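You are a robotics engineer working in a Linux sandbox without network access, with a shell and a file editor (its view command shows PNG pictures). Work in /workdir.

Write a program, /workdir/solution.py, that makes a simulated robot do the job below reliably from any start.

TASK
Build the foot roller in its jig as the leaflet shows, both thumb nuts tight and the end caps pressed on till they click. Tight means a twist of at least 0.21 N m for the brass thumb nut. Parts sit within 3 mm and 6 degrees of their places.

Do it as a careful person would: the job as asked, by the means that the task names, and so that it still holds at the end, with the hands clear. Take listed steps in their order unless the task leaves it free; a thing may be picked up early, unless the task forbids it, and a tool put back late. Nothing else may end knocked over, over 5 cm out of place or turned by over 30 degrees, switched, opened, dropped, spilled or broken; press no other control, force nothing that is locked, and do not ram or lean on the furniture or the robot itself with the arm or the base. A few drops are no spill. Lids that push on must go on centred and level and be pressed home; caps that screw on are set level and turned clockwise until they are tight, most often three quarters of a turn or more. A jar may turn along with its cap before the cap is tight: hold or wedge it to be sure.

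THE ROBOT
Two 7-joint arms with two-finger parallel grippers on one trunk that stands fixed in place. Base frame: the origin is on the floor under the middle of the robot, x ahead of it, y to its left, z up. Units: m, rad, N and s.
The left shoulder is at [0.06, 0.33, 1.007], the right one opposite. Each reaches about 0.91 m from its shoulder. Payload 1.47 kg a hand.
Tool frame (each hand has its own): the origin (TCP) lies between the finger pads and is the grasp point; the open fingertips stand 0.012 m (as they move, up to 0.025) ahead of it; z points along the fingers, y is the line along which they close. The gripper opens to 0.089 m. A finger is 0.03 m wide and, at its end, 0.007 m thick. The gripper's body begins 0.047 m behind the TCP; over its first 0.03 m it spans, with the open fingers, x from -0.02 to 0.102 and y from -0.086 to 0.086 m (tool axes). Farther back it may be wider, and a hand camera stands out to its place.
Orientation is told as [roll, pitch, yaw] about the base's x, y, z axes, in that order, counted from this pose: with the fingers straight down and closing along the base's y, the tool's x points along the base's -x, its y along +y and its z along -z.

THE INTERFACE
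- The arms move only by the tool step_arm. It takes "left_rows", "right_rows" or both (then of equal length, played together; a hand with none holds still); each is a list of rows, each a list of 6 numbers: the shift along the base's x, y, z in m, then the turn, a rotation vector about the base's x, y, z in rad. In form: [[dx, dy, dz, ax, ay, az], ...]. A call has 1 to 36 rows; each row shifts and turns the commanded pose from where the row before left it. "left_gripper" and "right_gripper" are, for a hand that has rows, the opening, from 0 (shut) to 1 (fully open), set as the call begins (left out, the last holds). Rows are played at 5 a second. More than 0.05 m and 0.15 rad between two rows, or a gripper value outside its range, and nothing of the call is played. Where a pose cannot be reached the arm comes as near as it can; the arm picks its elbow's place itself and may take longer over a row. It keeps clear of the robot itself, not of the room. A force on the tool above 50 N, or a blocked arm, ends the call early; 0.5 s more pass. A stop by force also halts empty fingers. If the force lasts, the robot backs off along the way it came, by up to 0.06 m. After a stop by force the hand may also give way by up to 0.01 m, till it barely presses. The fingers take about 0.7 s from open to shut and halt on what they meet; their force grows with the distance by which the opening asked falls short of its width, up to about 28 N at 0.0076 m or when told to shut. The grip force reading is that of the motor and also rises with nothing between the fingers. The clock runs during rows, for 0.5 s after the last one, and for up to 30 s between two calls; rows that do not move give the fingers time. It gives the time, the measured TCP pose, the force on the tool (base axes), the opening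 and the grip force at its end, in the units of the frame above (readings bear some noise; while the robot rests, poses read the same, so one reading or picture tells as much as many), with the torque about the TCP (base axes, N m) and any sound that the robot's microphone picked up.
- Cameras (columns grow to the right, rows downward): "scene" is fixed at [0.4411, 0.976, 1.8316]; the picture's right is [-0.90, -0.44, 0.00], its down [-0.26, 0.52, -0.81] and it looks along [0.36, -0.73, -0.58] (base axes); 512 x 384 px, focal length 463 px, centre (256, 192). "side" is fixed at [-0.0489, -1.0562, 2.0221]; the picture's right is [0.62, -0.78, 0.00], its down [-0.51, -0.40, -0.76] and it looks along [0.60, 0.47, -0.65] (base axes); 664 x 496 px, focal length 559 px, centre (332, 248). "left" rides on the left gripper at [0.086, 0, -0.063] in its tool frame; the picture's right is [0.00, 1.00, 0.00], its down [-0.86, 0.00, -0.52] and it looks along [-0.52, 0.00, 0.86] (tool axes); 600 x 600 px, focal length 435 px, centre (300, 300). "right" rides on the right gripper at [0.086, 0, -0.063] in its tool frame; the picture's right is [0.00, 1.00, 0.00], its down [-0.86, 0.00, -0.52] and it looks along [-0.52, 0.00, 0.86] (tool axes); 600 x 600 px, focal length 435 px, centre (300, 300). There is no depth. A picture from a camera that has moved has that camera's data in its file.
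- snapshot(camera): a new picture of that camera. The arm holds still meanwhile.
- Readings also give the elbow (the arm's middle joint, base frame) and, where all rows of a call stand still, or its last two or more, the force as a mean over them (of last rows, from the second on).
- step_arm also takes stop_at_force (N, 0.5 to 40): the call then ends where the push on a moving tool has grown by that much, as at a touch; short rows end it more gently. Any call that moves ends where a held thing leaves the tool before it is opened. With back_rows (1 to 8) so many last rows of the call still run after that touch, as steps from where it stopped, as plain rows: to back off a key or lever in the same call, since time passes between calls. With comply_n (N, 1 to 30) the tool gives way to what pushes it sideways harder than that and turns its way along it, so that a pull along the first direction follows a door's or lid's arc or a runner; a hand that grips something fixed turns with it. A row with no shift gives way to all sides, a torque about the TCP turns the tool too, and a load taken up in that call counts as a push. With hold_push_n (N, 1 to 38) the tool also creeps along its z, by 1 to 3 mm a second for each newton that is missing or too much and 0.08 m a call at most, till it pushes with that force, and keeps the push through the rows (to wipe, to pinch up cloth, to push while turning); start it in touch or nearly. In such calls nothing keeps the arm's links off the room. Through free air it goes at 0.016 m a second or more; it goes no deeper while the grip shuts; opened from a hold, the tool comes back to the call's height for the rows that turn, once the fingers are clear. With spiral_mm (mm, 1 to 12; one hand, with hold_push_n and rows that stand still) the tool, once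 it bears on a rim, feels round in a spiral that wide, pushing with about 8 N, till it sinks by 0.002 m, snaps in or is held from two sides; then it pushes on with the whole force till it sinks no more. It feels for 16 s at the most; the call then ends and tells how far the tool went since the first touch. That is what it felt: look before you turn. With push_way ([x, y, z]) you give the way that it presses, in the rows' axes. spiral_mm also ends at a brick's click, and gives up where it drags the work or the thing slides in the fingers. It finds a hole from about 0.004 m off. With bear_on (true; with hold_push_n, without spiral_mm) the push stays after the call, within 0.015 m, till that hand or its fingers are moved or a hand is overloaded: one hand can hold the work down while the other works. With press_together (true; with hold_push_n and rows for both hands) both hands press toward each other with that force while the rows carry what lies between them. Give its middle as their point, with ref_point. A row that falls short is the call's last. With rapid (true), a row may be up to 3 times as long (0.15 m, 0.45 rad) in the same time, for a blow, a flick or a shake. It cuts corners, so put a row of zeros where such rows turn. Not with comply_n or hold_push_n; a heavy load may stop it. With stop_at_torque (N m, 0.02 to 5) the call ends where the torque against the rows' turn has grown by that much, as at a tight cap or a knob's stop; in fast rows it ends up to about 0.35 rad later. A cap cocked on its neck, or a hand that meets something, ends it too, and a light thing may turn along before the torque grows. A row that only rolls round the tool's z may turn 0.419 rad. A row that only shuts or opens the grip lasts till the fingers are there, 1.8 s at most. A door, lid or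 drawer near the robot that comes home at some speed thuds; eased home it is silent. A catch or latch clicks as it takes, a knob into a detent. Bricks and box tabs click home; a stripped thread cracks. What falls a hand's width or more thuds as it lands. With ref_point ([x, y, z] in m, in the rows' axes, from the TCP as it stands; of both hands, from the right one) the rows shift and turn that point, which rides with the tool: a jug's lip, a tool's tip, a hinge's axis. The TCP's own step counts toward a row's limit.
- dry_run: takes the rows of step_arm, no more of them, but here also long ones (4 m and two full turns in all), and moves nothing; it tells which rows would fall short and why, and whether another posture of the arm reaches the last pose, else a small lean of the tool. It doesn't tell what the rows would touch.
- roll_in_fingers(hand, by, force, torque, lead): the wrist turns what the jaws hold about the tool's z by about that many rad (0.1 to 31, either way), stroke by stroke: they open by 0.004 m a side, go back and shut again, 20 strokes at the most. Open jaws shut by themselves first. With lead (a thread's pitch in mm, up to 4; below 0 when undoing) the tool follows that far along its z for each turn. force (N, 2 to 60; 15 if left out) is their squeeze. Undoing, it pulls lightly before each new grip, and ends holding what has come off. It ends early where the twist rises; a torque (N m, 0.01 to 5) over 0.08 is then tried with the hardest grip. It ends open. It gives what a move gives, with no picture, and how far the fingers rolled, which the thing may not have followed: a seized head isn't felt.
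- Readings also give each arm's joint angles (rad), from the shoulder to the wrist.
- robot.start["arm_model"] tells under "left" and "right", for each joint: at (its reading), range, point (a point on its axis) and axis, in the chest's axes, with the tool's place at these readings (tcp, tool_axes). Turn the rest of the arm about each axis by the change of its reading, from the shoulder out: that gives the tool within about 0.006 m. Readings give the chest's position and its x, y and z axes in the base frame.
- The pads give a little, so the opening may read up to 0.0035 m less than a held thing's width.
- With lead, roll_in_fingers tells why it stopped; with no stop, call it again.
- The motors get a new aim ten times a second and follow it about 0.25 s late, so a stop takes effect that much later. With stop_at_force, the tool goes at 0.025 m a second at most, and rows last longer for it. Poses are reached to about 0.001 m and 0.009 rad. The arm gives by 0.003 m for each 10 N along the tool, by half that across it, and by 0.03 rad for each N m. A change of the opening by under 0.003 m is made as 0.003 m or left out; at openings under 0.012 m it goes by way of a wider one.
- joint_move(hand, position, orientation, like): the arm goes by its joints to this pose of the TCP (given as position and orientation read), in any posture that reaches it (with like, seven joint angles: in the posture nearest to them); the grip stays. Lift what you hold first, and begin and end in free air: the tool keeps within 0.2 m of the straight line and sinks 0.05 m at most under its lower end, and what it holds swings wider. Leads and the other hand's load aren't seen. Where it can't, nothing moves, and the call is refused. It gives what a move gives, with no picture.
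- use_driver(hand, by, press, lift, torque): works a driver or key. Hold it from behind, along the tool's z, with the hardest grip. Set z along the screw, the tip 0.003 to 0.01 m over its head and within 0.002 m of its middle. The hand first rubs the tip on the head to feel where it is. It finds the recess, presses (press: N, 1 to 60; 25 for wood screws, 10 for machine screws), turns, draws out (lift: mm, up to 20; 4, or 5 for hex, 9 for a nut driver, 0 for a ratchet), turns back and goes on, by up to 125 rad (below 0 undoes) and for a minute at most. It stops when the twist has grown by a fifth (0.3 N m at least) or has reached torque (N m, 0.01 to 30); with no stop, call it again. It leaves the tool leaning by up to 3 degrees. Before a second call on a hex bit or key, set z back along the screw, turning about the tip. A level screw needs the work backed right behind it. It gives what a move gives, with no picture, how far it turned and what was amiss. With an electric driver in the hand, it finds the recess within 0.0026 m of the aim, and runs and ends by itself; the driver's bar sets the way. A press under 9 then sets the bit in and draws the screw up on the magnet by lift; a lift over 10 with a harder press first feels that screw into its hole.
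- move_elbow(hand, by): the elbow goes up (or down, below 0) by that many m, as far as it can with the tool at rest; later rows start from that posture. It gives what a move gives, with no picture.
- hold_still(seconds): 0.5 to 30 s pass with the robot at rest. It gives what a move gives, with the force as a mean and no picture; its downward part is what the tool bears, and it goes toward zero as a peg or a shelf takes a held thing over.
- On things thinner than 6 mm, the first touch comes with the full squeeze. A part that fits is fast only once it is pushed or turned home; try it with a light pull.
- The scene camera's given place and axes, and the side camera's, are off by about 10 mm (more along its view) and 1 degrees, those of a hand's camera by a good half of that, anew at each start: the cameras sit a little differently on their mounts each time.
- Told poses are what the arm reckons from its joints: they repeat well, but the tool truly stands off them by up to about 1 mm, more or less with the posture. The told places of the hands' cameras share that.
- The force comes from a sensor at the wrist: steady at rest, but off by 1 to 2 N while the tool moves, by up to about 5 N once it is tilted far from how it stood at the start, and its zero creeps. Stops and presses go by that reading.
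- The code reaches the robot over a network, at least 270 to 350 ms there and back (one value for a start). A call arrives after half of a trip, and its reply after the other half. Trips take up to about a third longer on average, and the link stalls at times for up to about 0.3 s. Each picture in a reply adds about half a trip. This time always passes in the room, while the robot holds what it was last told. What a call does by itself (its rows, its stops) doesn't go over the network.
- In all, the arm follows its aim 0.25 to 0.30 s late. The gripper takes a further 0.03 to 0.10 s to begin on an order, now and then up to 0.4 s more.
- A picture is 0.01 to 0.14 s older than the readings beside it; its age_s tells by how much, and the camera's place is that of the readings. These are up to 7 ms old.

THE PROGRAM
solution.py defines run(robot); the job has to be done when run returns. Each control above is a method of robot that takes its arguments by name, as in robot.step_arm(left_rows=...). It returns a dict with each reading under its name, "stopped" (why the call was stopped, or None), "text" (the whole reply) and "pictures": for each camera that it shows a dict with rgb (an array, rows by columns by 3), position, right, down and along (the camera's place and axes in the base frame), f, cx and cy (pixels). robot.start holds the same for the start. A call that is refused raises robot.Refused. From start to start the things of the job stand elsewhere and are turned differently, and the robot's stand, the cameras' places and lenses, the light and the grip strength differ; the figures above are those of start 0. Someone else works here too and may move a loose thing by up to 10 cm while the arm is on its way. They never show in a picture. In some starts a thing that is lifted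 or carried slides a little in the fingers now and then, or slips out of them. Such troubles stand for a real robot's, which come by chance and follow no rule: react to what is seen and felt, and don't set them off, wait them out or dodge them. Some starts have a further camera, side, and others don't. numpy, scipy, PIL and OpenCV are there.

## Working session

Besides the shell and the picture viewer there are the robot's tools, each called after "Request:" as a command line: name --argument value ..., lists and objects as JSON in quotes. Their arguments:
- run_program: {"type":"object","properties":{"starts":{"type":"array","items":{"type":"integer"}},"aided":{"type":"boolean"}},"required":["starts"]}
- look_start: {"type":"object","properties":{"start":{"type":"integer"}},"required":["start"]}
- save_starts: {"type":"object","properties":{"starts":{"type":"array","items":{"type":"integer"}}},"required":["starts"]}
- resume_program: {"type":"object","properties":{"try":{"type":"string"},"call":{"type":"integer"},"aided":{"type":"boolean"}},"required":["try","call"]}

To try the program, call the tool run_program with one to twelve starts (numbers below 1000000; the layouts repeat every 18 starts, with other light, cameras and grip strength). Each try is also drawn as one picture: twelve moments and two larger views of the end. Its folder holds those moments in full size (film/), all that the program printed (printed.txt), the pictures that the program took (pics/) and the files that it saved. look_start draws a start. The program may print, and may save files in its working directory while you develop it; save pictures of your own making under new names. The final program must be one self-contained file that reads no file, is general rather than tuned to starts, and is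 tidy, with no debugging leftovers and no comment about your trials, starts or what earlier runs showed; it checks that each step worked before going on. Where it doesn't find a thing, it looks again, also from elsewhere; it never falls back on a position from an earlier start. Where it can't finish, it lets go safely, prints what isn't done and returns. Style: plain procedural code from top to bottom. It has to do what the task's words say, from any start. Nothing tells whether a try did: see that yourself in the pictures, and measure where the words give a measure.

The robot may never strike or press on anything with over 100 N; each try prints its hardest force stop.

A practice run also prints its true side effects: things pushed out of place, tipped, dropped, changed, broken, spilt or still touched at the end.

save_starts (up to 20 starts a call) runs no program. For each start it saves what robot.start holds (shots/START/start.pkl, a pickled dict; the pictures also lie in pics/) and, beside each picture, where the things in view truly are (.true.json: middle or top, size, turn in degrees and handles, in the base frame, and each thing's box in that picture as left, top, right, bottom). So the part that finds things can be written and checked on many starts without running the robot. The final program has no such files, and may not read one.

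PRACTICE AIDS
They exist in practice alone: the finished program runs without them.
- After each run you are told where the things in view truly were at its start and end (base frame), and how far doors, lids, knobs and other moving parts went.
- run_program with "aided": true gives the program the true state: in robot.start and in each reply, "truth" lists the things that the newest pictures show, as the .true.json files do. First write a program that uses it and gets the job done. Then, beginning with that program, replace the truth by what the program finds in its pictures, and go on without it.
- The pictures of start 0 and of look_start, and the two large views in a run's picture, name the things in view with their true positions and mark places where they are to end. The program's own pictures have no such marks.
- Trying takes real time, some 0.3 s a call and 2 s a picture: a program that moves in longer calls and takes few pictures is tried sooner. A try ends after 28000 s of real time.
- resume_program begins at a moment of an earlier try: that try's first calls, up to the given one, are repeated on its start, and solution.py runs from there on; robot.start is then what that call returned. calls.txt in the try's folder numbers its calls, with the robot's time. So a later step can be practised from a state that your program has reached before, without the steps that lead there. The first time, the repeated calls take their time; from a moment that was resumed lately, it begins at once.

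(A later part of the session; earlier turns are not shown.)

Request:
run_program --starts '[57,59,62,64,68,70,71,65,60,69,55,58]' --aided true

```text
start 57: the program ran to its end; ended at 1452 s after 717 calls; force stops 0; side effects: none; picture: runs/016_start57/film.png
truly, at the start (base frame, m): ribbed roller middle [0.592, 0.27, 0.768], turned -88.0 degrees; studded roller middle [0.673, 0.119, 0.768], turned 32.0 degrees; studded roller middle [0.628, -0.491, 0.768], turned -90.0 degrees; ribbed roller middle [0.6, 0.057, 0.768], turned -88.0 degrees; studded roller middle [0.628, -0.349, 0.768], turned -90.0 degrees; jade roller middle [0.531, 0.194, 0.759], turned -108.0 degrees; jade roller middle [0.745, 0.132, 0.759], turned 151.0 degrees; studded roller middle [0.628, -0.562, 0.768], turned -90.0 degrees; ribbed roller middle [0.665, 0.203, 0.768], turned 42.0 degrees; studded roller middle [0.628, -0.42, 0.768], turned -90.0 degrees; studded roller middle [0.597, 0.128, 0.768], turned -88.0 degrees; ribbed roller middle [0.691, 0.048, 0.768], turned 136.0 degrees; side bar middle [0.702, -0.564, 0.757], turned -82.0 degrees; brass thumb nut middle [0.558, -0.349, 0.758], turned 90.0 degrees; black end cap middle [0.558, -0.491, 0.757], turned 90.0 degrees; brass thumb nut middle [0.558, -0.42, 0.758], turned 90.0 degrees
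truly, at the end (base frame, m): ribbed roller middle [0.681, -0.219, 0.863], turned -66.0 degrees; studded roller middle [0.681, -0.081, 0.825], turned 47.0 degrees; studded roller middle [0.681, -0.219, 0.825], turned 24.0 degrees; ribbed roller middle [0.681, -0.219, 0.787], turned -55.0 degrees; studded roller middle [0.681, -0.127, 0.787], turned -48.0 degrees; jade roller middle [0.68, -0.173, 0.825], turned 107.0 degrees; jade roller middle [0.681, -0.127, 0.825], turned 117.0 degrees; studded roller middle [0.68, -0.173, 0.863], turned -8.0 degrees; ribbed roller middle [0.681, -0.081, 0.863], turned -3.0 degrees; studded roller middle [0.681, -0.174, 0.787], turned 25.0 degrees; studded roller middle [0.681, -0.126, 0.863], turned -133.0 degrees; ribbed roller middle [0.681, -0.081, 0.787], turned 147.0 degrees; side bar middle [0.681, -0.151, 0.893], turned -90.0 degrees; brass thumb nut middle [0.681, -0.081, 0.91], turned 92.0 degrees; black end cap middle [0.681, -0.127, 0.909], turned 123.0 degrees; brass thumb nut middle [0.681, -0.219, 0.91], turned 98.0 degrees
The foot roller is built.
t=1452 pics=108

start 59: the program ran to its end; ended at 1970 s after 982 calls; force stops 0; side effects: none; picture: runs/016_start59/film.png
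truly, at the start (base frame, m): ribbed roller middle [0.662, 0.411, 0.768], turned -93.0 degrees; studded roller middle [0.786, 0.285, 0.763], turned 98.0 degrees; studded roller middle [0.678, -0.351, 0.768], turned -21.0 degrees; ribbed roller middle [0.649, 0.198, 0.768], turned -93.0 degrees; studded roller middle [0.678, -0.199, 0.768], turned -90.0 degrees; jade roller middle [0.658, 0.34, 0.768], turned -93.0 degrees; jade roller middle [0.729, 0.264, 0.768], turned -93.0 degrees; studded roller middle [0.66, -0.444, 0.768], turned 174.0 degrees; ribbed roller middle [0.749, 0.35, 0.768], turned 132.0 degrees; studded roller middle [0.678, -0.27, 0.768], turned -90.0 degrees; studded roller middle [0.653, 0.269, 0.768], turned -93.0 degrees; ribbed roller middle [0.725, 0.193, 0.768], turned -93.0 degrees; side bar middle [0.76, -0.305, 0.757], turned -90.0 degrees; brass thumb nut middle [0.608, -0.199, 0.758], turned 90.0 degrees; black end cap middle [0.608, -0.341, 0.757], turned 90.0 degrees; brass thumb nut middle [0.608, -0.27, 0.758], turned 90.0 degrees
truly, at the end (base frame, m): ribbed roller middle [0.731, -0.068, 0.863], turned -146.0 degrees; studded roller middle [0.729, 0.023, 0.863], turned 54.0 degrees; studded roller middle [0.731, -0.069, 0.825], turned 28.0 degrees; ribbed roller middle [0.731, -0.069, 0.787], turned -84.0 degrees; studded roller middle [0.729, 0.023, 0.787], turned -70.0 degrees; jade roller middle [0.731, -0.023, 0.825], turned -158.0 degrees; jade roller middle [0.73, 0.023, 0.825], turned -165.0 degrees; studded roller middle [0.731, -0.022, 0.863], turned -118.0 degrees; ribbed roller middle [0.73, 0.069, 0.863], turned 75.0 degrees; studded roller middle [0.731, -0.022, 0.787], turned -56.0 degrees; studded roller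 middle [0.73, 0.07, 0.825], turned -117.0 degrees; ribbed roller middle [0.73, 0.069, 0.787], turned -153.0 degrees; side bar middle [0.731, 0.001, 0.893], turned -89.0 degrees; brass thumb nut middle [0.729, 0.069, 0.91], turned 104.0 degrees; black end cap middle [0.608, -0.341, 0.757], turned 90.0 degrees; brass thumb nut middle [0.648, -0.299, 0.758], turned -8.0 degrees
Stopped because the thumb nut cannot be put on. Not done: right thumb nut, left end cap, right end cap.
t=1970 pics=146

start 62: the program ran to its end; ended at 524 s after 261 calls; force stops 0; side effects: none; picture: runs/016_start62/film.png
truly, at the start (base frame, m): ribbed roller middle [0.652, 0.307, 0.768], turned -92.0 degrees; studded roller middle [0.806, 0.206, 0.759], turned 79.0 degrees; studded roller middle [0.678, -0.441, 0.768], turned -90.0 degrees; ribbed roller middle [0.645, 0.094, 0.768], turned -92.0 degrees; studded roller middle [0.678, -0.299, 0.768], turned -90.0 degrees; jade roller middle [0.65, 0.236, 0.768], turned -92.0 degrees; jade roller middle [0.723, 0.163, 0.768], turned -92.0 degrees; studded roller middle [0.672, -0.585, 0.759], turned -7.0 degrees; ribbed roller middle [0.728, 0.305, 0.768], turned -92.0 degrees; studded roller middle [0.678, -0.37, 0.768], turned -90.0 degrees; studded roller middle [0.647, 0.165, 0.768], turned -92.0 degrees; ribbed roller middle [0.743, 0.085, 0.768], turned -128.0 degrees; side bar middle [0.76, -0.405, 0.757], turned -90.0 degrees; brass thumb nut middle [0.608, -0.299, 0.758], turned 90.0 degrees; black end cap middle [0.608, -0.441, 0.757], turned 90.0 degrees; brass thumb nut middle [0.608, -0.37, 0.758], turned 90.0 degrees
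truly, at the end (base frame, m): ribbed roller middle [0.652, 0.307, 0.768], turned -92.0 degrees; studded roller middle [0.858, 0.127, 0.759], turned -76.0 degrees; studded roller middle [0.678, -0.441, 0.768], turned -90.0 degrees; ribbed roller middle [0.73, -0.031, 0.787], turned -99.0 degrees; studded roller middle [0.73, -0.077, 0.787], turned -65.0 degrees; jade roller middle [0.65, 0.236, 0.768], turned -92.0 degrees; jade roller middle [0.723, 0.163, 0.768], turned -92.0 degrees; studded roller middle [0.672, -0.585, 0.759], turned -7.0 degrees; ribbed roller middle [0.73, -0.168, 0.787], turned -169.0 degrees; studded roller middle [0.73, -0.122, 0.787], turned -21.0 degrees; studded roller middle [0.696, 0.095, 0.768], turned -94.0 degrees; ribbed roller middle [0.811, 0.067, 0.759], turned -61.0 degrees; side bar middle [0.76, -0.405, 0.757], turned -90.0 degrees; brass thumb nut middle [0.608, -0.299, 0.758], turned 90.0 degrees; black end cap middle [0.608, -0.441, 0.757], turned 90.0 degrees; brass thumb nut middle [0.608, -0.37, 0.758], turned 90.0 degrees
Stopped because the studded roller cannot be put on. Not done: second layer of rollers, third layer of rollers, side bar, left thumb nut, right thumb nut, left end cap, right end cap.
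t=524 pics=73

start 64: the program ran to its end; ended at 815 s after 399 calls; force stops 0; side effects: none; picture: runs/016_start64/film.png
truly, at the start (base frame, m): ribbed roller middle [0.615, 0.411, 0.768], turned -95.0 degrees; studded roller middle [0.684, 0.334, 0.768], turned -95.0 degrees; studded roller middle [0.625, -0.329, 0.768], turned 60.0 degrees; ribbed roller middle [0.595, 0.199, 0.768], turned -95.0 degrees; studded roller middle [0.628, -0.199, 0.768], turned -90.0 degrees; jade roller middle [0.618, 0.352, 0.768], turned 98.0 degrees; jade roller middle [0.748, 0.254, 0.759], turned -74.0 degrees; studded roller middle [0.614, -0.401, 0.768], turned 176.0 degrees; ribbed roller middle [0.703, 0.414, 0.768], turned 26.0 degrees; studded roller middle [0.628, -0.27, 0.768], turned -90.0 degrees; studded roller middle [0.602, 0.27, 0.768], turned -95.0 degrees; ribbed roller middle [0.67, 0.192, 0.768], turned -95.0 degrees; side bar middle [0.71, -0.305, 0.757], turned -90.0 degrees; brass thumb nut middle [0.558, -0.199, 0.758], turned 90.0 degrees; black end cap middle [0.558, -0.341, 0.757], turned 90.0 degrees; brass thumb nut middle [0.558, -0.27, 0.758], turned 90.0 degrees
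truly, at the end (base frame, m): ribbed roller middle [0.679, -0.069, 0.863], turned -156.0 degrees; studded roller middle [0.68, 0.023, 0.863], turned -161.0 degrees; studded roller middle [0.679, -0.069, 0.825], turned 86.0 degrees; ribbed roller middle [0.679, -0.069, 0.787], turned -135.0 degrees; studded roller middle [0.679, 0.024, 0.787], turned -93.0 degrees; jade roller middle [0.68, -0.022, 0.825], turned 75.0 degrees; jade roller middle [0.679, 0.024, 0.825], turned 66.0 degrees; studded roller middle [0.679, -0.023, 0.863], turned -122.0 degrees; ribbed roller middle [0.68, 0.07, 0.863], turned -42.0 degrees; studded roller middle [0.68, -0.023, 0.787], turned -74.0 degrees; studded roller middle [0.68, 0.069, 0.825], turned -145.0 degrees; ribbed roller middle [0.68, 0.069, 0.787], turned -127.0 degrees; side bar middle [0.68, 0.0, 0.893], turned -90.0 degrees; brass thumb nut middle [0.558, -0.199, 0.758], turned 90.0 degrees; black end cap middle [0.558, -0.341, 0.757], turned 90.0 degrees; brass thumb nut middle [0.558, -0.27, 0.758], turned 90.0 degrees
Stopped because the side bar does not sit in its place. Not done: side bar, left thumb nut, right thumb nut, left end cap, right end cap.
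t=815 pics=105

start 68: the program ran to its end; ended at 543 s after 281 calls; force stops 0; side effects: none; picture: runs/016_start68/film.png
truly, at the start (base frame, m): ribbed roller middle [0.459, 0.303, 0.764], turned -171.0 degrees; studded roller middle [0.604, 0.238, 0.768], turned 159.0 degrees; studded roller middle [0.505, -0.438, 0.768], turned -117.0 degrees; ribbed roller middle [0.51, 0.098, 0.768], turned -90.0 degrees; studded roller middle [0.528, -0.299, 0.768], turned -90.0 degrees; jade roller middle [0.532, 0.281, 0.768], turned -36.0 degrees; jade roller middle [0.614, 0.167, 0.768], turned 47.0 degrees; studded roller middle [0.515, -0.584, 0.759], turned -173.0 degrees; ribbed roller middle [0.62, 0.322, 0.768], turned -75.0 degrees; studded roller middle [0.528, -0.37, 0.768], turned -90.0 degrees; studded roller middle [0.51, 0.169, 0.768], turned -90.0 degrees; ribbed roller middle [0.586, 0.098, 0.768], turned -90.0 degrees; side bar middle [0.614, -0.464, 0.757], turned -106.0 degrees; brass thumb nut middle [0.458, -0.299, 0.758], turned 90.0 degrees; black end cap middle [0.437, -0.421, 0.757], turned 111.0 degrees; brass thumb nut middle [0.458, -0.37, 0.758], turned 90.0 degrees
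truly, at the end (base frame, m): ribbed roller middle [0.58, -0.169, 0.787], turned 123.0 degrees; studded roller middle [0.604, 0.237, 0.768], turned 159.0 degrees; studded roller middle [0.505, -0.438, 0.768], turned -117.0 degrees; ribbed roller middle [0.559, 0.109, 0.768], turned -89.0 degrees; studded roller middle [0.58, -0.076, 0.787], turned -88.0 degrees; jade roller middle [0.58, -0.123, 0.825], turned -92.0 degrees; jade roller middle [0.581, -0.077, 0.825], turned 15.0 degrees; studded roller middle [0.515, -0.584, 0.759], turned -173.0 degrees; ribbed roller middle [0.62, 0.321, 0.768], turned -75.0 degrees; studded roller middle [0.58, -0.123, 0.787], turned -52.0 degrees; studded roller middle [0.58, -0.031, 0.825], turned -96.0 degrees; ribbed roller middle [0.58, -0.031, 0.787], turned -76.0 degrees; side bar middle [0.614, -0.464, 0.757], turned -106.0 degrees; brass thumb nut middle [0.458, -0.299, 0.758], turned 90.0 degrees; black end cap middle [0.437, -0.421, 0.757], turned 111.0 degrees; brass thumb nut middle [0.458, -0.37, 0.758], turned 90.0 degrees
Stopped because the jade roller does not sit in its place. Not done: second layer of rollers, third layer of rollers, side bar, left thumb nut, right thumb nut, left end cap, right end cap.
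t=543 pics=83

start 70: the program ran to its end; ended at 942 s after 463 calls; force stops 0; side effects: none; picture: runs/016_start70/film.png
truly, at the start (base frame, m): ribbed roller middle [0.552, 0.261, 0.768], turned -90.0 degrees; studded roller middle [0.706, 0.173, 0.759], turned 85.0 degrees; studded roller middle [0.578, -0.491, 0.768], turned -90.0 degrees; ribbed roller middle [0.552, 0.048, 0.768], turned -90.0 degrees; studded roller middle [0.578, -0.349, 0.768], turned -90.0 degrees; jade roller middle [0.552, 0.19, 0.768], turned -90.0 degrees; jade roller middle [0.628, 0.119, 0.768], turned -90.0 degrees; studded roller middle [0.578, -0.562, 0.768], turned -90.0 degrees; ribbed roller middle [0.628, 0.261, 0.768], turned -90.0 degrees; studded roller middle [0.578, -0.42, 0.768], turned -90.0 degrees; studded roller middle [0.552, 0.119, 0.768], turned -90.0 degrees; ribbed roller middle [0.628, 0.048, 0.768], turned -90.0 degrees; side bar middle [0.66, -0.455, 0.757], turned -90.0 degrees; brass thumb nut middle [0.508, -0.349, 0.758], turned 90.0 degrees; black end cap middle [0.5, -0.521, 0.757], turned -157.0 degrees; brass thumb nut middle [0.508, -0.42, 0.758], turned 90.0 degrees
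truly, at the end (base frame, m): ribbed roller middle [0.63, -0.219, 0.863], turned -33.0 degrees; studded roller middle [0.631, -0.126, 0.863], turned -139.0 degrees; studded roller middle [0.63, -0.219, 0.825], turned -8.0 degrees; ribbed roller middle [0.631, -0.219, 0.787], turned -82.0 degrees; studded roller middle [0.631, -0.127, 0.787], turned -31.0 degrees; jade roller middle [0.63, -0.173, 0.825], turned -120.0 degrees; jade roller middle [0.631, -0.127, 0.825], turned -135.0 degrees; studded roller middle [0.631, -0.173, 0.863], turned -8.0 degrees; ribbed roller middle [0.631, -0.08, 0.863], turned -149.0 degrees; studded roller middle [0.63, -0.173, 0.787], turned -19.0 degrees; studded roller middle [0.63, -0.08, 0.825], turned -105.0 degrees; ribbed roller middle [0.63, -0.08, 0.787], turned -85.0 degrees; side bar middle [0.66, -0.455, 0.757], turned -90.0 degrees; brass thumb nut middle [0.508, -0.349, 0.758], turned 90.0 degrees; black end cap middle [0.5, -0.521, 0.757], turned -157.0 degrees; brass thumb nut middle [0.508, -0.42, 0.758], turned 90.0 degrees
Stopped because the side bar cannot be put on. Not done: side bar, left thumb nut, right thumb nut, left end cap, right end cap.
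t=942 pics=116

start 71: the program ran to its end; ended at 1442 s after 720 calls; force stops 0; side effects: none; picture: runs/016_start71/film.png
truly, at the start (base frame, m): ribbed roller middle [0.58, 0.348, 0.768], turned 107.0 degrees; studded roller middle [0.685, 0.293, 0.768], turned -36.0 degrees; studded roller middle [0.628, -0.391, 0.768], turned -90.0 degrees; ribbed roller middle [0.599, 0.143, 0.768], turned -89.0 degrees; studded roller middle [0.628, -0.249, 0.768], turned -90.0 degrees; jade roller middle [0.596, 0.285, 0.768], turned -89.0 degrees; jade roller middle [0.709, 0.202, 0.768], turned 92.0 degrees; studded roller middle [0.614, -0.535, 0.759], turned -2.0 degrees; ribbed roller middle [0.683, 0.361, 0.768], turned 2.0 degrees; studded roller middle [0.628, -0.32, 0.768], turned -90.0 degrees; studded roller middle [0.598, 0.214, 0.768], turned -89.0 degrees; ribbed roller middle [0.675, 0.145, 0.768], turned -89.0 degrees; side bar middle [0.71, -0.355, 0.757], turned -90.0 degrees; brass thumb nut middle [0.558, -0.249, 0.758], turned 90.0 degrees; black end cap middle [0.558, -0.391, 0.757], turned 90.0 degrees; brass thumb nut middle [0.558, -0.32, 0.758], turned 90.0 degrees
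truly, at the end (base frame, m): ribbed roller middle [0.682, -0.118, 0.863], turned 62.0 degrees; studded roller middle [0.681, -0.026, 0.863], turned -95.0 degrees; studded roller middle [0.681, -0.118, 0.825], turned -13.0 degrees; ribbed roller middle [0.681, -0.118, 0.787], turned -120.0 degrees; studded roller middle [0.681, -0.027, 0.787], turned -56.0 degrees; jade roller middle [0.681, -0.073, 0.825], turned -96.0 degrees; jade roller middle [0.681, -0.026, 0.825], turned 48.0 degrees; studded roller middle [0.681, -0.072, 0.863], turned -144.0 degrees; ribbed roller middle [0.681, 0.021, 0.863], turned -112.0 degrees; studded roller middle [0.681, -0.073, 0.787], turned -62.0 degrees; studded roller middle [0.681, 0.02, 0.825], turned -99.0 degrees; ribbed roller middle [0.681, 0.021, 0.787], turned -71.0 degrees; side bar middle [0.681, -0.048, 0.893], turned -90.0 degrees; brass thumb nut middle [0.681, 0.02, 0.91], turned 89.0 degrees; black end cap middle [0.681, -0.026, 0.909], turned 134.0 degrees; brass thumb nut middle [0.681, -0.118, 0.91], turned 83.0 degrees
The foot roller is built.
t=1442 pics=105

start 65: the program ran to its end; ended at 1106 s after 696 calls; force stops 0; side effects: none; picture: runs/016_start65/film.png
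truly, at the start (base frame, m): ribbed roller middle [0.602, 0.211, 0.768], turned -90.0 degrees; studded roller middle [0.678, 0.14, 0.768], turned -90.0 degrees; studded roller middle [0.642, -0.554, 0.768], turned 176.0 degrees; ribbed roller middle [0.602, -0.002, 0.768], turned -90.0 degrees; studded roller middle [0.628, -0.399, 0.768], turned -90.0 degrees; jade roller middle [0.602, 0.14, 0.768], turned -90.0 degrees; jade roller middle [0.678, 0.069, 0.768], turned -90.0 degrees; studded roller middle [0.628, -0.612, 0.768], turned -90.0 degrees; ribbed roller middle [0.734, 0.219, 0.763], turned 100.0 degrees; studded roller middle [0.628, -0.47, 0.768], turned -90.0 degrees; studded roller middle [0.602, 0.069, 0.768], turned -90.0 degrees; ribbed roller middle [0.697, -0.009, 0.768], turned -123.0 degrees; side bar middle [0.71, -0.505, 0.757], turned -90.0 degrees; brass thumb nut middle [0.558, -0.399, 0.758], turned 90.0 degrees; black end cap middle [0.558, -0.541, 0.757], turned 90.0 degrees; brass thumb nut middle [0.558, -0.47, 0.758], turned 90.0 degrees
truly, at the end (base frame, m): ribbed roller middle [0.68, -0.268, 0.863], turned -180.0 degrees; studded roller middle [0.681, -0.176, 0.863], turned -59.0 degrees; studded roller middle [0.681, -0.268, 0.825], turned 82.0 degrees; ribbed roller middle [0.681, -0.269, 0.787], turned -161.0 degrees; studded roller middle [0.681, -0.176, 0.787], turned 23.0 degrees; jade roller middle [0.681, -0.222, 0.825], turned -80.0 degrees; jade roller middle [0.681, -0.176, 0.825], turned -63.0 degrees; studded roller middle [0.681, -0.222, 0.863], turned -14.0 degrees; ribbed roller middle [0.681, -0.13, 0.863], turned 52.0 degrees; studded roller middle [0.681, -0.222, 0.787], turned -14.0 degrees; studded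 roller middle [0.68, -0.13, 0.825], turned -59.0 degrees; ribbed roller middle [0.681, -0.13, 0.787], turned -84.0 degrees; side bar middle [0.681, -0.199, 0.893], turned -91.0 degrees; brass thumb nut middle [0.681, -0.13, 0.913], turned 127.0 degrees; black end cap middle [0.558, -0.541, 0.757], turned 90.0 degrees; brass thumb nut middle [0.558, -0.47, 0.758], turned 90.0 degrees
Stopped because a thumb nut jams before it reaches the bar. Not done: left thumb nut, right thumb nut, left end cap, right end cap.
t=1106 pics=90

start 60: the program ran to its end; ended at 1962 s after 990 calls; force stops 0; side effects: none; picture: runs/016_start60/film.png
truly, at the start (base frame, m): ribbed roller middle [0.588, 0.353, 0.768], turned -102.0 degrees; studded roller middle [0.674, 0.339, 0.768], turned -89.0 degrees; studded roller middle [0.628, -0.341, 0.768], turned -90.0 degrees; ribbed roller middle [0.599, 0.196, 0.768], turned -89.0 degrees; studded roller middle [0.628, -0.199, 0.768], turned -90.0 degrees; jade roller middle [0.676, 0.398, 0.768], turned 20.0 degrees; jade roller middle [0.675, 0.268, 0.768], turned -89.0 degrees; studded roller middle [0.681, -0.434, 0.768], turned -93.0 degrees; ribbed roller middle [0.731, 0.302, 0.759], turned 87.0 degrees; studded roller middle [0.628, -0.27, 0.768], turned -90.0 degrees; studded roller middle [0.599, 0.267, 0.768], turned -89.0 degrees; ribbed roller middle [0.702, 0.2, 0.768], turned -3.0 degrees; side bar middle [0.72, -0.279, 0.757], turned -78.0 degrees; brass thumb nut middle [0.558, -0.199, 0.758], turned 90.0 degrees; black end cap middle [0.558, -0.341, 0.757], turned 90.0 degrees; brass thumb nut middle [0.558, -0.27, 0.758], turned 90.0 degrees
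truly, at the end (base frame, m): ribbed roller middle [0.679, -0.068, 0.863], turned -151.0 degrees; studded roller middle [0.679, 0.07, 0.825], turned -90.0 degrees; studded roller middle [0.68, 0.024, 0.863], turned -24.0 degrees; ribbed roller middle [0.68, -0.068, 0.787], turned -101.0 degrees; studded roller middle [0.679, -0.068, 0.825], turned 27.0 degrees; jade roller middle [0.68, -0.022, 0.825], turned -41.0 degrees; jade roller middle [0.68, 0.024, 0.825], turned -169.0 degrees; studded roller middle [0.68, -0.022, 0.863], turned -26.0 degrees; ribbed roller middle [0.679, 0.07, 0.863], turned 34.0 degrees; studded roller middle [0.679, -0.022, 0.787], turned 23.0 degrees; studded roller middle [0.68, 0.025, 0.787], turned -170.0 degrees; ribbed roller middle [0.68, 0.07, 0.787], turned -75.0 degrees; side bar middle [0.679, 0.002, 0.893], turned -90.0 degrees; brass thumb nut middle [0.68, -0.068, 0.91], turned 163.0 degrees; black end cap middle [0.68, -0.022, 0.909], turned 122.0 degrees; brass thumb nut middle [0.68, 0.07, 0.91], turned 109.0 degrees
The foot roller is built.
t=1962 pics=159

start 69: the program ran to its end; ended at 1457 s after 746 calls; force stops 0; side effects: none; picture: runs/016_start69/film.png
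truly, at the start (base frame, m): ribbed roller middle [0.652, 0.361, 0.768], turned -90.0 degrees; studded roller middle [0.746, 0.29, 0.768], turned -12.0 degrees; studded roller middle [0.678, -0.391, 0.768], turned -90.0 degrees; ribbed roller middle [0.652, 0.148, 0.768], turned -90.0 degrees; studded roller middle [0.678, -0.249, 0.768], turned -90.0 degrees; jade roller middle [0.662, 0.294, 0.768], turned -19.0 degrees; jade roller middle [0.715, 0.209, 0.768], turned 167.0 degrees; studded roller middle [0.678, -0.462, 0.768], turned -90.0 degrees; ribbed roller middle [0.728, 0.361, 0.768], turned -90.0 degrees; studded roller middle [0.678, -0.32, 0.768], turned -90.0 degrees; studded roller middle [0.652, 0.219, 0.768], turned -90.0 degrees; ribbed roller middle [0.728, 0.148, 0.768], turned -90.0 degrees; side bar middle [0.774, -0.331, 0.757], turned 104.0 degrees; brass thumb nut middle [0.608, -0.249, 0.758], turned 90.0 degrees; black end cap middle [0.608, -0.391, 0.757], turned 90.0 degrees; brass thumb nut middle [0.608, -0.32, 0.758], turned 90.0 degrees
truly, at the end (base frame, m): ribbed roller middle [0.731, -0.118, 0.863], turned -157.0 degrees; studded roller middle [0.732, -0.026, 0.863], turned -63.0 degrees; studded roller middle [0.731, -0.118, 0.825], turned -14.0 degrees; ribbed roller middle [0.731, -0.118, 0.787], turned -77.0 degrees; studded roller middle [0.731, -0.026, 0.787], turned -45.0 degrees; jade roller middle [0.731, -0.072, 0.825], turned -34.0 degrees; jade roller middle [0.731, -0.026, 0.825], turned 112.0 degrees; studded roller middle [0.731, -0.072, 0.863], turned -11.0 degrees; ribbed roller middle [0.73, 0.02, 0.863], turned -157.0 degrees; studded roller middle [0.731, -0.072, 0.787], turned -48.0 degrees; studded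 roller middle [0.73, 0.02, 0.825], turned -135.0 degrees; ribbed roller middle [0.73, 0.02, 0.787], turned -110.0 degrees; side bar middle [0.73, -0.048, 0.893], turned -90.0 degrees; brass thumb nut middle [0.731, 0.02, 0.91], turned 94.0 degrees; black end cap middle [0.731, -0.026, 0.909], turned 130.0 degrees; brass thumb nut middle [0.731, -0.118, 0.91], turned 89.0 degrees
The foot roller is built.
t=1457 pics=105

start 55: the program ran to its end; ended at 1485 s after 740 calls; force stops 0; side effects: none; picture: runs/016_start55/film.png
truly, at the start (base frame, m): ribbed roller middle [0.652, 0.211, 0.768], turned -90.0 degrees; studded roller middle [0.728, 0.14, 0.768], turned -90.0 degrees; studded roller middle [0.678, -0.541, 0.768], turned -90.0 degrees; ribbed roller middle [0.652, -0.002, 0.768], turned -90.0 degrees; studded roller middle [0.678, -0.399, 0.768], turned -90.0 degrees; jade roller middle [0.652, 0.14, 0.768], turned -90.0 degrees; jade roller middle [0.796, 0.09, 0.759], turned 103.0 degrees; studded roller middle [0.657, -0.611, 0.768], turned -168.0 degrees; ribbed roller middle [0.751, 0.197, 0.768], turned -177.0 degrees; studded roller middle [0.678, -0.47, 0.768], turned -90.0 degrees; studded roller middle [0.652, 0.069, 0.768], turned -90.0 degrees; ribbed roller middle [0.728, -0.002, 0.768], turned -90.0 degrees; side bar middle [0.76, -0.505, 0.757], turned -90.0 degrees; brass thumb nut middle [0.608, -0.399, 0.758], turned 90.0 degrees; black end cap middle [0.611, -0.523, 0.757], turned -103.0 degrees; brass thumb nut middle [0.608, -0.47, 0.758], turned 90.0 degrees
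truly, at the end (base frame, m): ribbed roller middle [0.731, -0.269, 0.863], turned 174.0 degrees; studded roller middle [0.73, -0.177, 0.863], turned -73.0 degrees; studded roller middle [0.73, -0.269, 0.825], turned -109.0 degrees; ribbed roller middle [0.73, -0.269, 0.787], turned 147.0 degrees; studded roller middle [0.73, -0.177, 0.787], turned -8.0 degrees; jade roller middle [0.73, -0.223, 0.825], turned -54.0 degrees; jade roller middle [0.73, -0.177, 0.825], turned 64.0 degrees; studded roller middle [0.73, -0.223, 0.863], turned -85.0 degrees; ribbed roller middle [0.73, -0.131, 0.863], turned 75.0 degrees; studded roller middle [0.729, -0.223, 0.787], turned -10.0 degrees; studded roller middle [0.73, -0.132, 0.825], turned -71.0 degrees; ribbed roller middle [0.73, -0.132, 0.787], turned -48.0 degrees; side bar middle [0.73, -0.2, 0.893], turned -90.0 degrees; brass thumb nut middle [0.73, -0.131, 0.91], turned 104.0 degrees; black end cap middle [0.73, -0.177, 0.909], turned -72.0 degrees; brass thumb nut middle [0.73, -0.269, 0.91], turned 86.0 degrees
The foot roller is built.
t=1484 pics=111

start 58: the program ran to its end; ended at 775 s after 367 calls; force stops 0; side effects: none; picture: runs/016_start58/film.png
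truly, at the start (base frame, m): ribbed roller middle [0.496, 0.213, 0.768], turned -90.0 degrees; studded roller middle [0.598, 0.156, 0.768], turned -170.0 degrees; studded roller middle [0.528, -0.541, 0.768], turned -90.0 degrees; ribbed roller middle [0.496, 0.0, 0.768], turned -90.0 degrees; studded roller middle [0.528, -0.399, 0.768], turned -90.0 degrees; jade roller middle [0.516, 0.142, 0.768], turned -180.0 degrees; jade roller middle [0.572, 0.071, 0.768], turned -90.0 degrees; studded roller middle [0.528, -0.612, 0.768], turned -90.0 degrees; ribbed roller middle [0.572, 0.213, 0.768], turned -90.0 degrees; studded roller middle [0.528, -0.47, 0.768], turned -90.0 degrees; studded roller middle [0.496, 0.071, 0.768], turned -90.0 degrees; ribbed roller middle [0.572, 0.0, 0.768], turned -90.0 degrees; side bar middle [0.61, -0.505, 0.757], turned -90.0 degrees; brass thumb nut middle [0.458, -0.399, 0.758], turned 90.0 degrees; black end cap middle [0.458, -0.541, 0.757], turned 90.0 degrees; brass thumb nut middle [0.458, -0.47, 0.758], turned 90.0 degrees
truly, at the end (base frame, m): ribbed roller middle [0.534, -0.219, 0.771], turned -127.0 degrees; studded roller middle [0.58, -0.177, 0.863], turned 142.0 degrees; studded roller middle [0.58, -0.268, 0.825], turned -75.0 degrees; ribbed roller middle [0.58, -0.131, 0.863], turned -126.0 degrees; studded roller middle [0.58, -0.177, 0.787], turned 16.0 degrees; jade roller middle [0.581, -0.223, 0.825], turned 140.0 degrees; jade roller middle [0.58, -0.176, 0.825], turned -66.0 degrees; studded roller middle [0.58, -0.223, 0.863], turned -6.0 degrees; ribbed roller middle [0.58, -0.269, 0.787], turned -104.0 degrees; studded roller middle [0.581, -0.223, 0.787], turned -19.0 degrees; studded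 roller middle [0.58, -0.13, 0.825], turned -129.0 degrees; ribbed roller middle [0.58, -0.131, 0.787], turned -121.0 degrees; side bar middle [0.61, -0.505, 0.757], turned -90.0 degrees; brass thumb nut middle [0.458, -0.399, 0.758], turned 90.0 degrees; black end cap middle [0.458, -0.541, 0.757], turned 90.0 degrees; brass thumb nut middle [0.458, -0.47, 0.758], turned 90.0 degrees
Stopped because the ribbed roller does not sit in its place. Not done: third layer of rollers, side bar, left thumb nut, right thumb nut, left end cap, right end cap.
t=775 pics=103
```

```bash
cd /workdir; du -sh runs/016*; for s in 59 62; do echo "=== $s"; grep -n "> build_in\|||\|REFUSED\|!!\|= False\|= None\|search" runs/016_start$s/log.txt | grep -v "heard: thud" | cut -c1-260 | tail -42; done
```

```text
117M	runs/016_start55
96M	runs/016_start57
120M	runs/016_start58
137M	runs/016_start59
170M	runs/016_start60
82M	runs/016_start62
102M	runs/016_start64
86M	runs/016_start65
82M	runs/016_start68
108M	runs/016_start69
103M	runs/016_start70
112M	runs/016_start71
=== 59
1065:1308.9       < feel_down = False
1066:1308.9     < put_on = False
1072:1320.0     < lay_down = None
1073:1320.0   < bring = None
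1121:1380.6       < feel_down = False
1126:1383.6         < measure_rods {v112} (1,2,3) = False P(0.7294 -0.0006 -0.0008|z 0.00 0.00 1.00|x -0.01 1.00 0.00) 1.5848 cpu 0.0
1158:1432.7       < feel_down = False
1159:1432.7     < put_on = False
1162:1439.4       < carry right nut = False cpu 0.0
1163:1439.4     < lay_down = None
1172:1452.1     < search nut 1 = True ['P(0.6510 -0.2970 0.758'] TRUE [('bras', [0.729, 0.069, 0.91], 0), ('bras', [0.651, -0.297, 0.758], 180)]
1173:1452.1   < bring = None
1221:1508.7       < feel_down = False
1258:1561.0       < feel_down = False
1259:1561.0     < put_on = False
1265:1571.0     < lay_down = None
1266:1571.0   < bring = None
1277:1581.5     < plan_move nut P(0.6489 -0.2964 0.7602|z 0.63 -0.02 -0.78|x -0.78 0.04 -0.63) = None cpu 1.1
1278:1581.5   < bring = None
1281:1581.5       < plan_move nut P(0.6489 -0.2964 0.7602|z 0.63 -0.02 -0.78|x -0.78 0.04 -0.63) = None cpu 1.1
1325:1639.4       < feel_down = False
1330:1642.3         < measure_rods {v129} (1,2,3) = False P(0.7306 0.0001 -0.0006|z 0.00 0.00 1.00|x -0.01 1.00 0.00) 1.5842 cpu 0.0
1362:1691.2       < feel_down = False
1363:1691.2     < put_on = False
1369:1702.1     < lay_down = None
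1370:1702.1   < bring = None
1381:1711.1     < plan_move nut P(0.6494 -0.2964 0.7612|z 0.57 0.07 -0.82|x -0.67 -0.55 -0.51) = None cpu 1.3
1382:1711.1   < bring = None
1385:1711.1       < plan_move nut P(0.6494 -0.2964 0.7612|z 0.57 0.07 -0.82|x -0.67 -0.55 -0.51) = None cpu 1.3
1392:1721.0     < plan_move nut P(0.6496 -0.2970 0.7622|z 0.63 0.11 -0.77|x -0.78 0.02 -0.63) = None cpu 1.3
1393:1721.0   < bring = None
1396:1721.0       < plan_move nut P(0.6496 -0.2970 0.7622|z 0.63 0.11 -0.77|x -0.78 0.02 -0.63) = None cpu 1.3
1441:1779.7       < feel_down = False
1478:1832.3       < feel_down = False
1479:1832.3     < put_on = False
1485:1842.3     < lay_down = None
1486:1842.3   < bring = None
1535:1900.9       < feel_down = False
1572:1953.5       < feel_down = False
1573:1953.5     < put_on = False
1579:1963.7     < lay_down = None
1580:1963.7   < bring = None
=== 62
372: 377.6     < lay_down = None
373: 377.6   < bring = None
406: 415.3         . #209 l step_ 14  0.7159 -0.0508 0.9951 e(14.5 -12.8 45.0) F [-0.7, 0.3, -0.3] Tz -0.03 w 0.0402 24.2  || left hand out of reach, approached as far as the arm can: row 9 (row 9: joint 7 at its end (1 is at the shoulder); short by 0.006 m an
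409: 426.7         . #212 l step_ 5  0.7156 -0.0510 0.9216 e(13.0 -13.0 -1.6) F [-1.5, -3.0, -0.5] Tz -0.05 w 0.0402 24.4  || left hand out of reach, approached as far as the arm can: row 2 (row 2: joint 7 at its end (1 is at the shoulder); short by 0.006 m an
411: 430.0         . #214 l step_ 5  0.7160 -0.0504 0.9216 e(14.0 -13.5 -0.7) F [-1.7, -1.1, -0.5] Tz -0.05 w 0.0382 24.9  || left hand out of reach, approached as far as the arm can: row 2 (row 2: joint 7 at its end (1 is at the shoulder); short by 0.006 m an
413: 433.5         . #216 l step_ 5  0.7157 -0.0507 0.9208 e(14.9 -13.8 -1.0) F [-1.5, -1.4, 0.3] Tz -0.06 w 0.0382 24.1  || left hand out of reach, approached as far as the arm can: row 2 (row 2: joint 7 at its end (1 is at the shoulder); short by 0.007 m and
415: 436.8         . #218 l step_ 5  0.7159 -0.0504 0.9213 e(15.7 -12.4 0.3) F [-1.3, -1.4, 1.2] Tz -0.02 w 0.0382 24.3  || left hand out of reach, approached as far as the arm can: row 2 (row 2: joint 7 at its end (1 is at the shoulder); short by 0.007 m and 
417: 439.9         . #220 l step_ 5  0.7159 -0.0504 0.9208 e(15.1 -11.4 -0.1) F [-1.8, -1.3, 1.5] Tz 0.0 w 0.0378 24.5  || left hand out of reach, approached as far as the arm can: row 2 (row 2: joint 7 at its end (1 is at the shoulder); short by 0.006 m and 0
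419: 443.3         . #222 l step_ 5  0.7158 -0.0503 0.9211 e(13.8 -11.3 0.5) F [-1.7, -0.5, 1.2] Tz -0.05 w 0.0378 24.2  || left hand out of reach, approached as far as the arm can: row 2 (row 2: joint 7 at its end (1 is at the shoulder); short by 0.006 m and 
422: 447.5       < feel_down = False
424: 448.6             . #225 l step_ 4  0.7161 -0.0505 0.9607 e(0.3 -0.2 -64.6) F [-0.2, -0.1, 0.0] Tz 0.0 w 0.0378 24.0  || left hand out of reach, approached as far as the arm can: row 1 (row 1: joint 7 at its end (1 is at the shoulder); short by 0.022 m an
425: 448.6             !! REFUSED joint_move it found no way there; nothing moved
426: 450.2             . #226 l step_ 5  0.7161 -0.0505 0.9606 e(-62.6 -33.3 -66.6) F [-0.2, 0.1, 0.0] Tz -0.02 w 0.0378 24.8  || left hand out of reach, approached as far as the arm can: row 1 (row 1: joint 7 at its end (1 is at the shoulder); short by 0.024 
427: 450.2           < fly left P(0.7787 -0.0173 1.0057|z 0.79 0.21 -0.58|x -0.56 -0.15 -0.81) = False cpu 0.0
428: 450.2         < carry left studded = False cpu 0.0
429: 450.2       < inspect = None
430: 450.2     < put_on = False
432: 450.2         !! dry_run left hand would fall short: row 2, 3, 4, 5, 6, 7, 8, 9, 10, 11, 12, 13, 14, 15, 16, 17, 18, 19, 20, 21, 22, 23, 24, 25, 26, 27, 28, 29 (row 2: joint 7 at its end (1 is at the shoulder); short by 0.01 m and 0.122 rad; another postu
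433: 452.0           . #228 l step_ 4  0.7148 -0.0506 0.9918 e(-1.3 -0.1 -33.3) F [-0.7, 0.2, -0.1] Tz -0.03 w 0.0378 24.1  || left hand out of reach, approached as far as the arm can: row 2 (row 2: joint 7 at its end (1 is at the shoulder); short by 0.012 m a
434: 452.0           !! REFUSED joint_move it found no way there; nothing moved
435: 453.6           . #229 l step_ 27  0.7157 -0.0502 0.9912 e(-72.3 -258.9 -1.7) F [-0.4, 0.1, -0.3] Tz -0.03 w 0.0378 24.0  || left hand out of reach, approached as far as the arm can: row 1 (row 1: joint 7 at its end (1 is at the shoulder); short by 0.01 m
436: 453.6         < fly left P(0.7880 0.2087 0.7936|z 0.65 -0.13 -0.75|x 0.74 -0.15 0.66) = False cpu 0.0
437: 453.6       < carry left studded = False cpu 0.0
440: 461.7     < lay_down = None
441: 461.7   < bring = None
444: 461.7       < plan_move studded P(0.6800 -0.4415 0.7680|z 0.00 0.00 1.00|x -1.00 0.00 0.00) = None cpu 1.1
445: 464.6         . #232 l step_ 5  0.7157 -0.0505 1.0151 e(0.0 -0.3 -10.7) F [-0.5, 0.0, 0.2] Tz -0.02 w 0.048 0.1  || left hand out of reach, approached as far as the arm can: row 4 (row 4: joint 7 at its end (1 is at the shoulder); short by 0.011 m and 0.0
454: 476.9     < plan_move studded P(0.6787 -0.4424 0.7680|z -0.00 -0.00 1.00|x 0.99 0.13 0.00) = None cpu 1.0
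455: 476.9   < bring = None
458: 476.9       < plan_move studded P(0.6787 -0.4424 0.7680|z -0.00 -0.00 1.00|x 0.99 0.13 0.00) = None cpu 1.0
465: 486.1     < plan_move studded P(0.6790 -0.4423 0.7680|z 0.00 -0.00 1.00|x 1.00 0.01 -0.00) = None cpu 1.1
466: 486.1   < bring = None
469: 486.1       < plan_move studded P(0.6709 -0.5863 0.7680|z 0.00 0.00 1.00|x 0.10 1.00 0.00) = None cpu 1.1
476: 495.6     < plan_move studded P(0.6728 -0.5873 0.7600|z 0.12 0.99 -0.00|x -0.16 0.02 -0.99) = None cpu 1.0
477: 495.6   < bring = None
480: 495.6       < plan_move studded P(0.6728 -0.5873 0.7600|z 0.12 0.99 -0.00|x -0.16 0.02 -0.99) = None cpu 1.0
487: 504.7     < plan_move studded P(0.6726 -0.5871 0.7600|z 0.11 0.99 0.00|x -0.19 0.02 -0.98) = None cpu 1.1
488: 504.7   < bring = None
497: 513.6     < examine = None
498: 513.6   < bring = None
507: 519.8     < examine = None
508: 519.8   < bring = None
```

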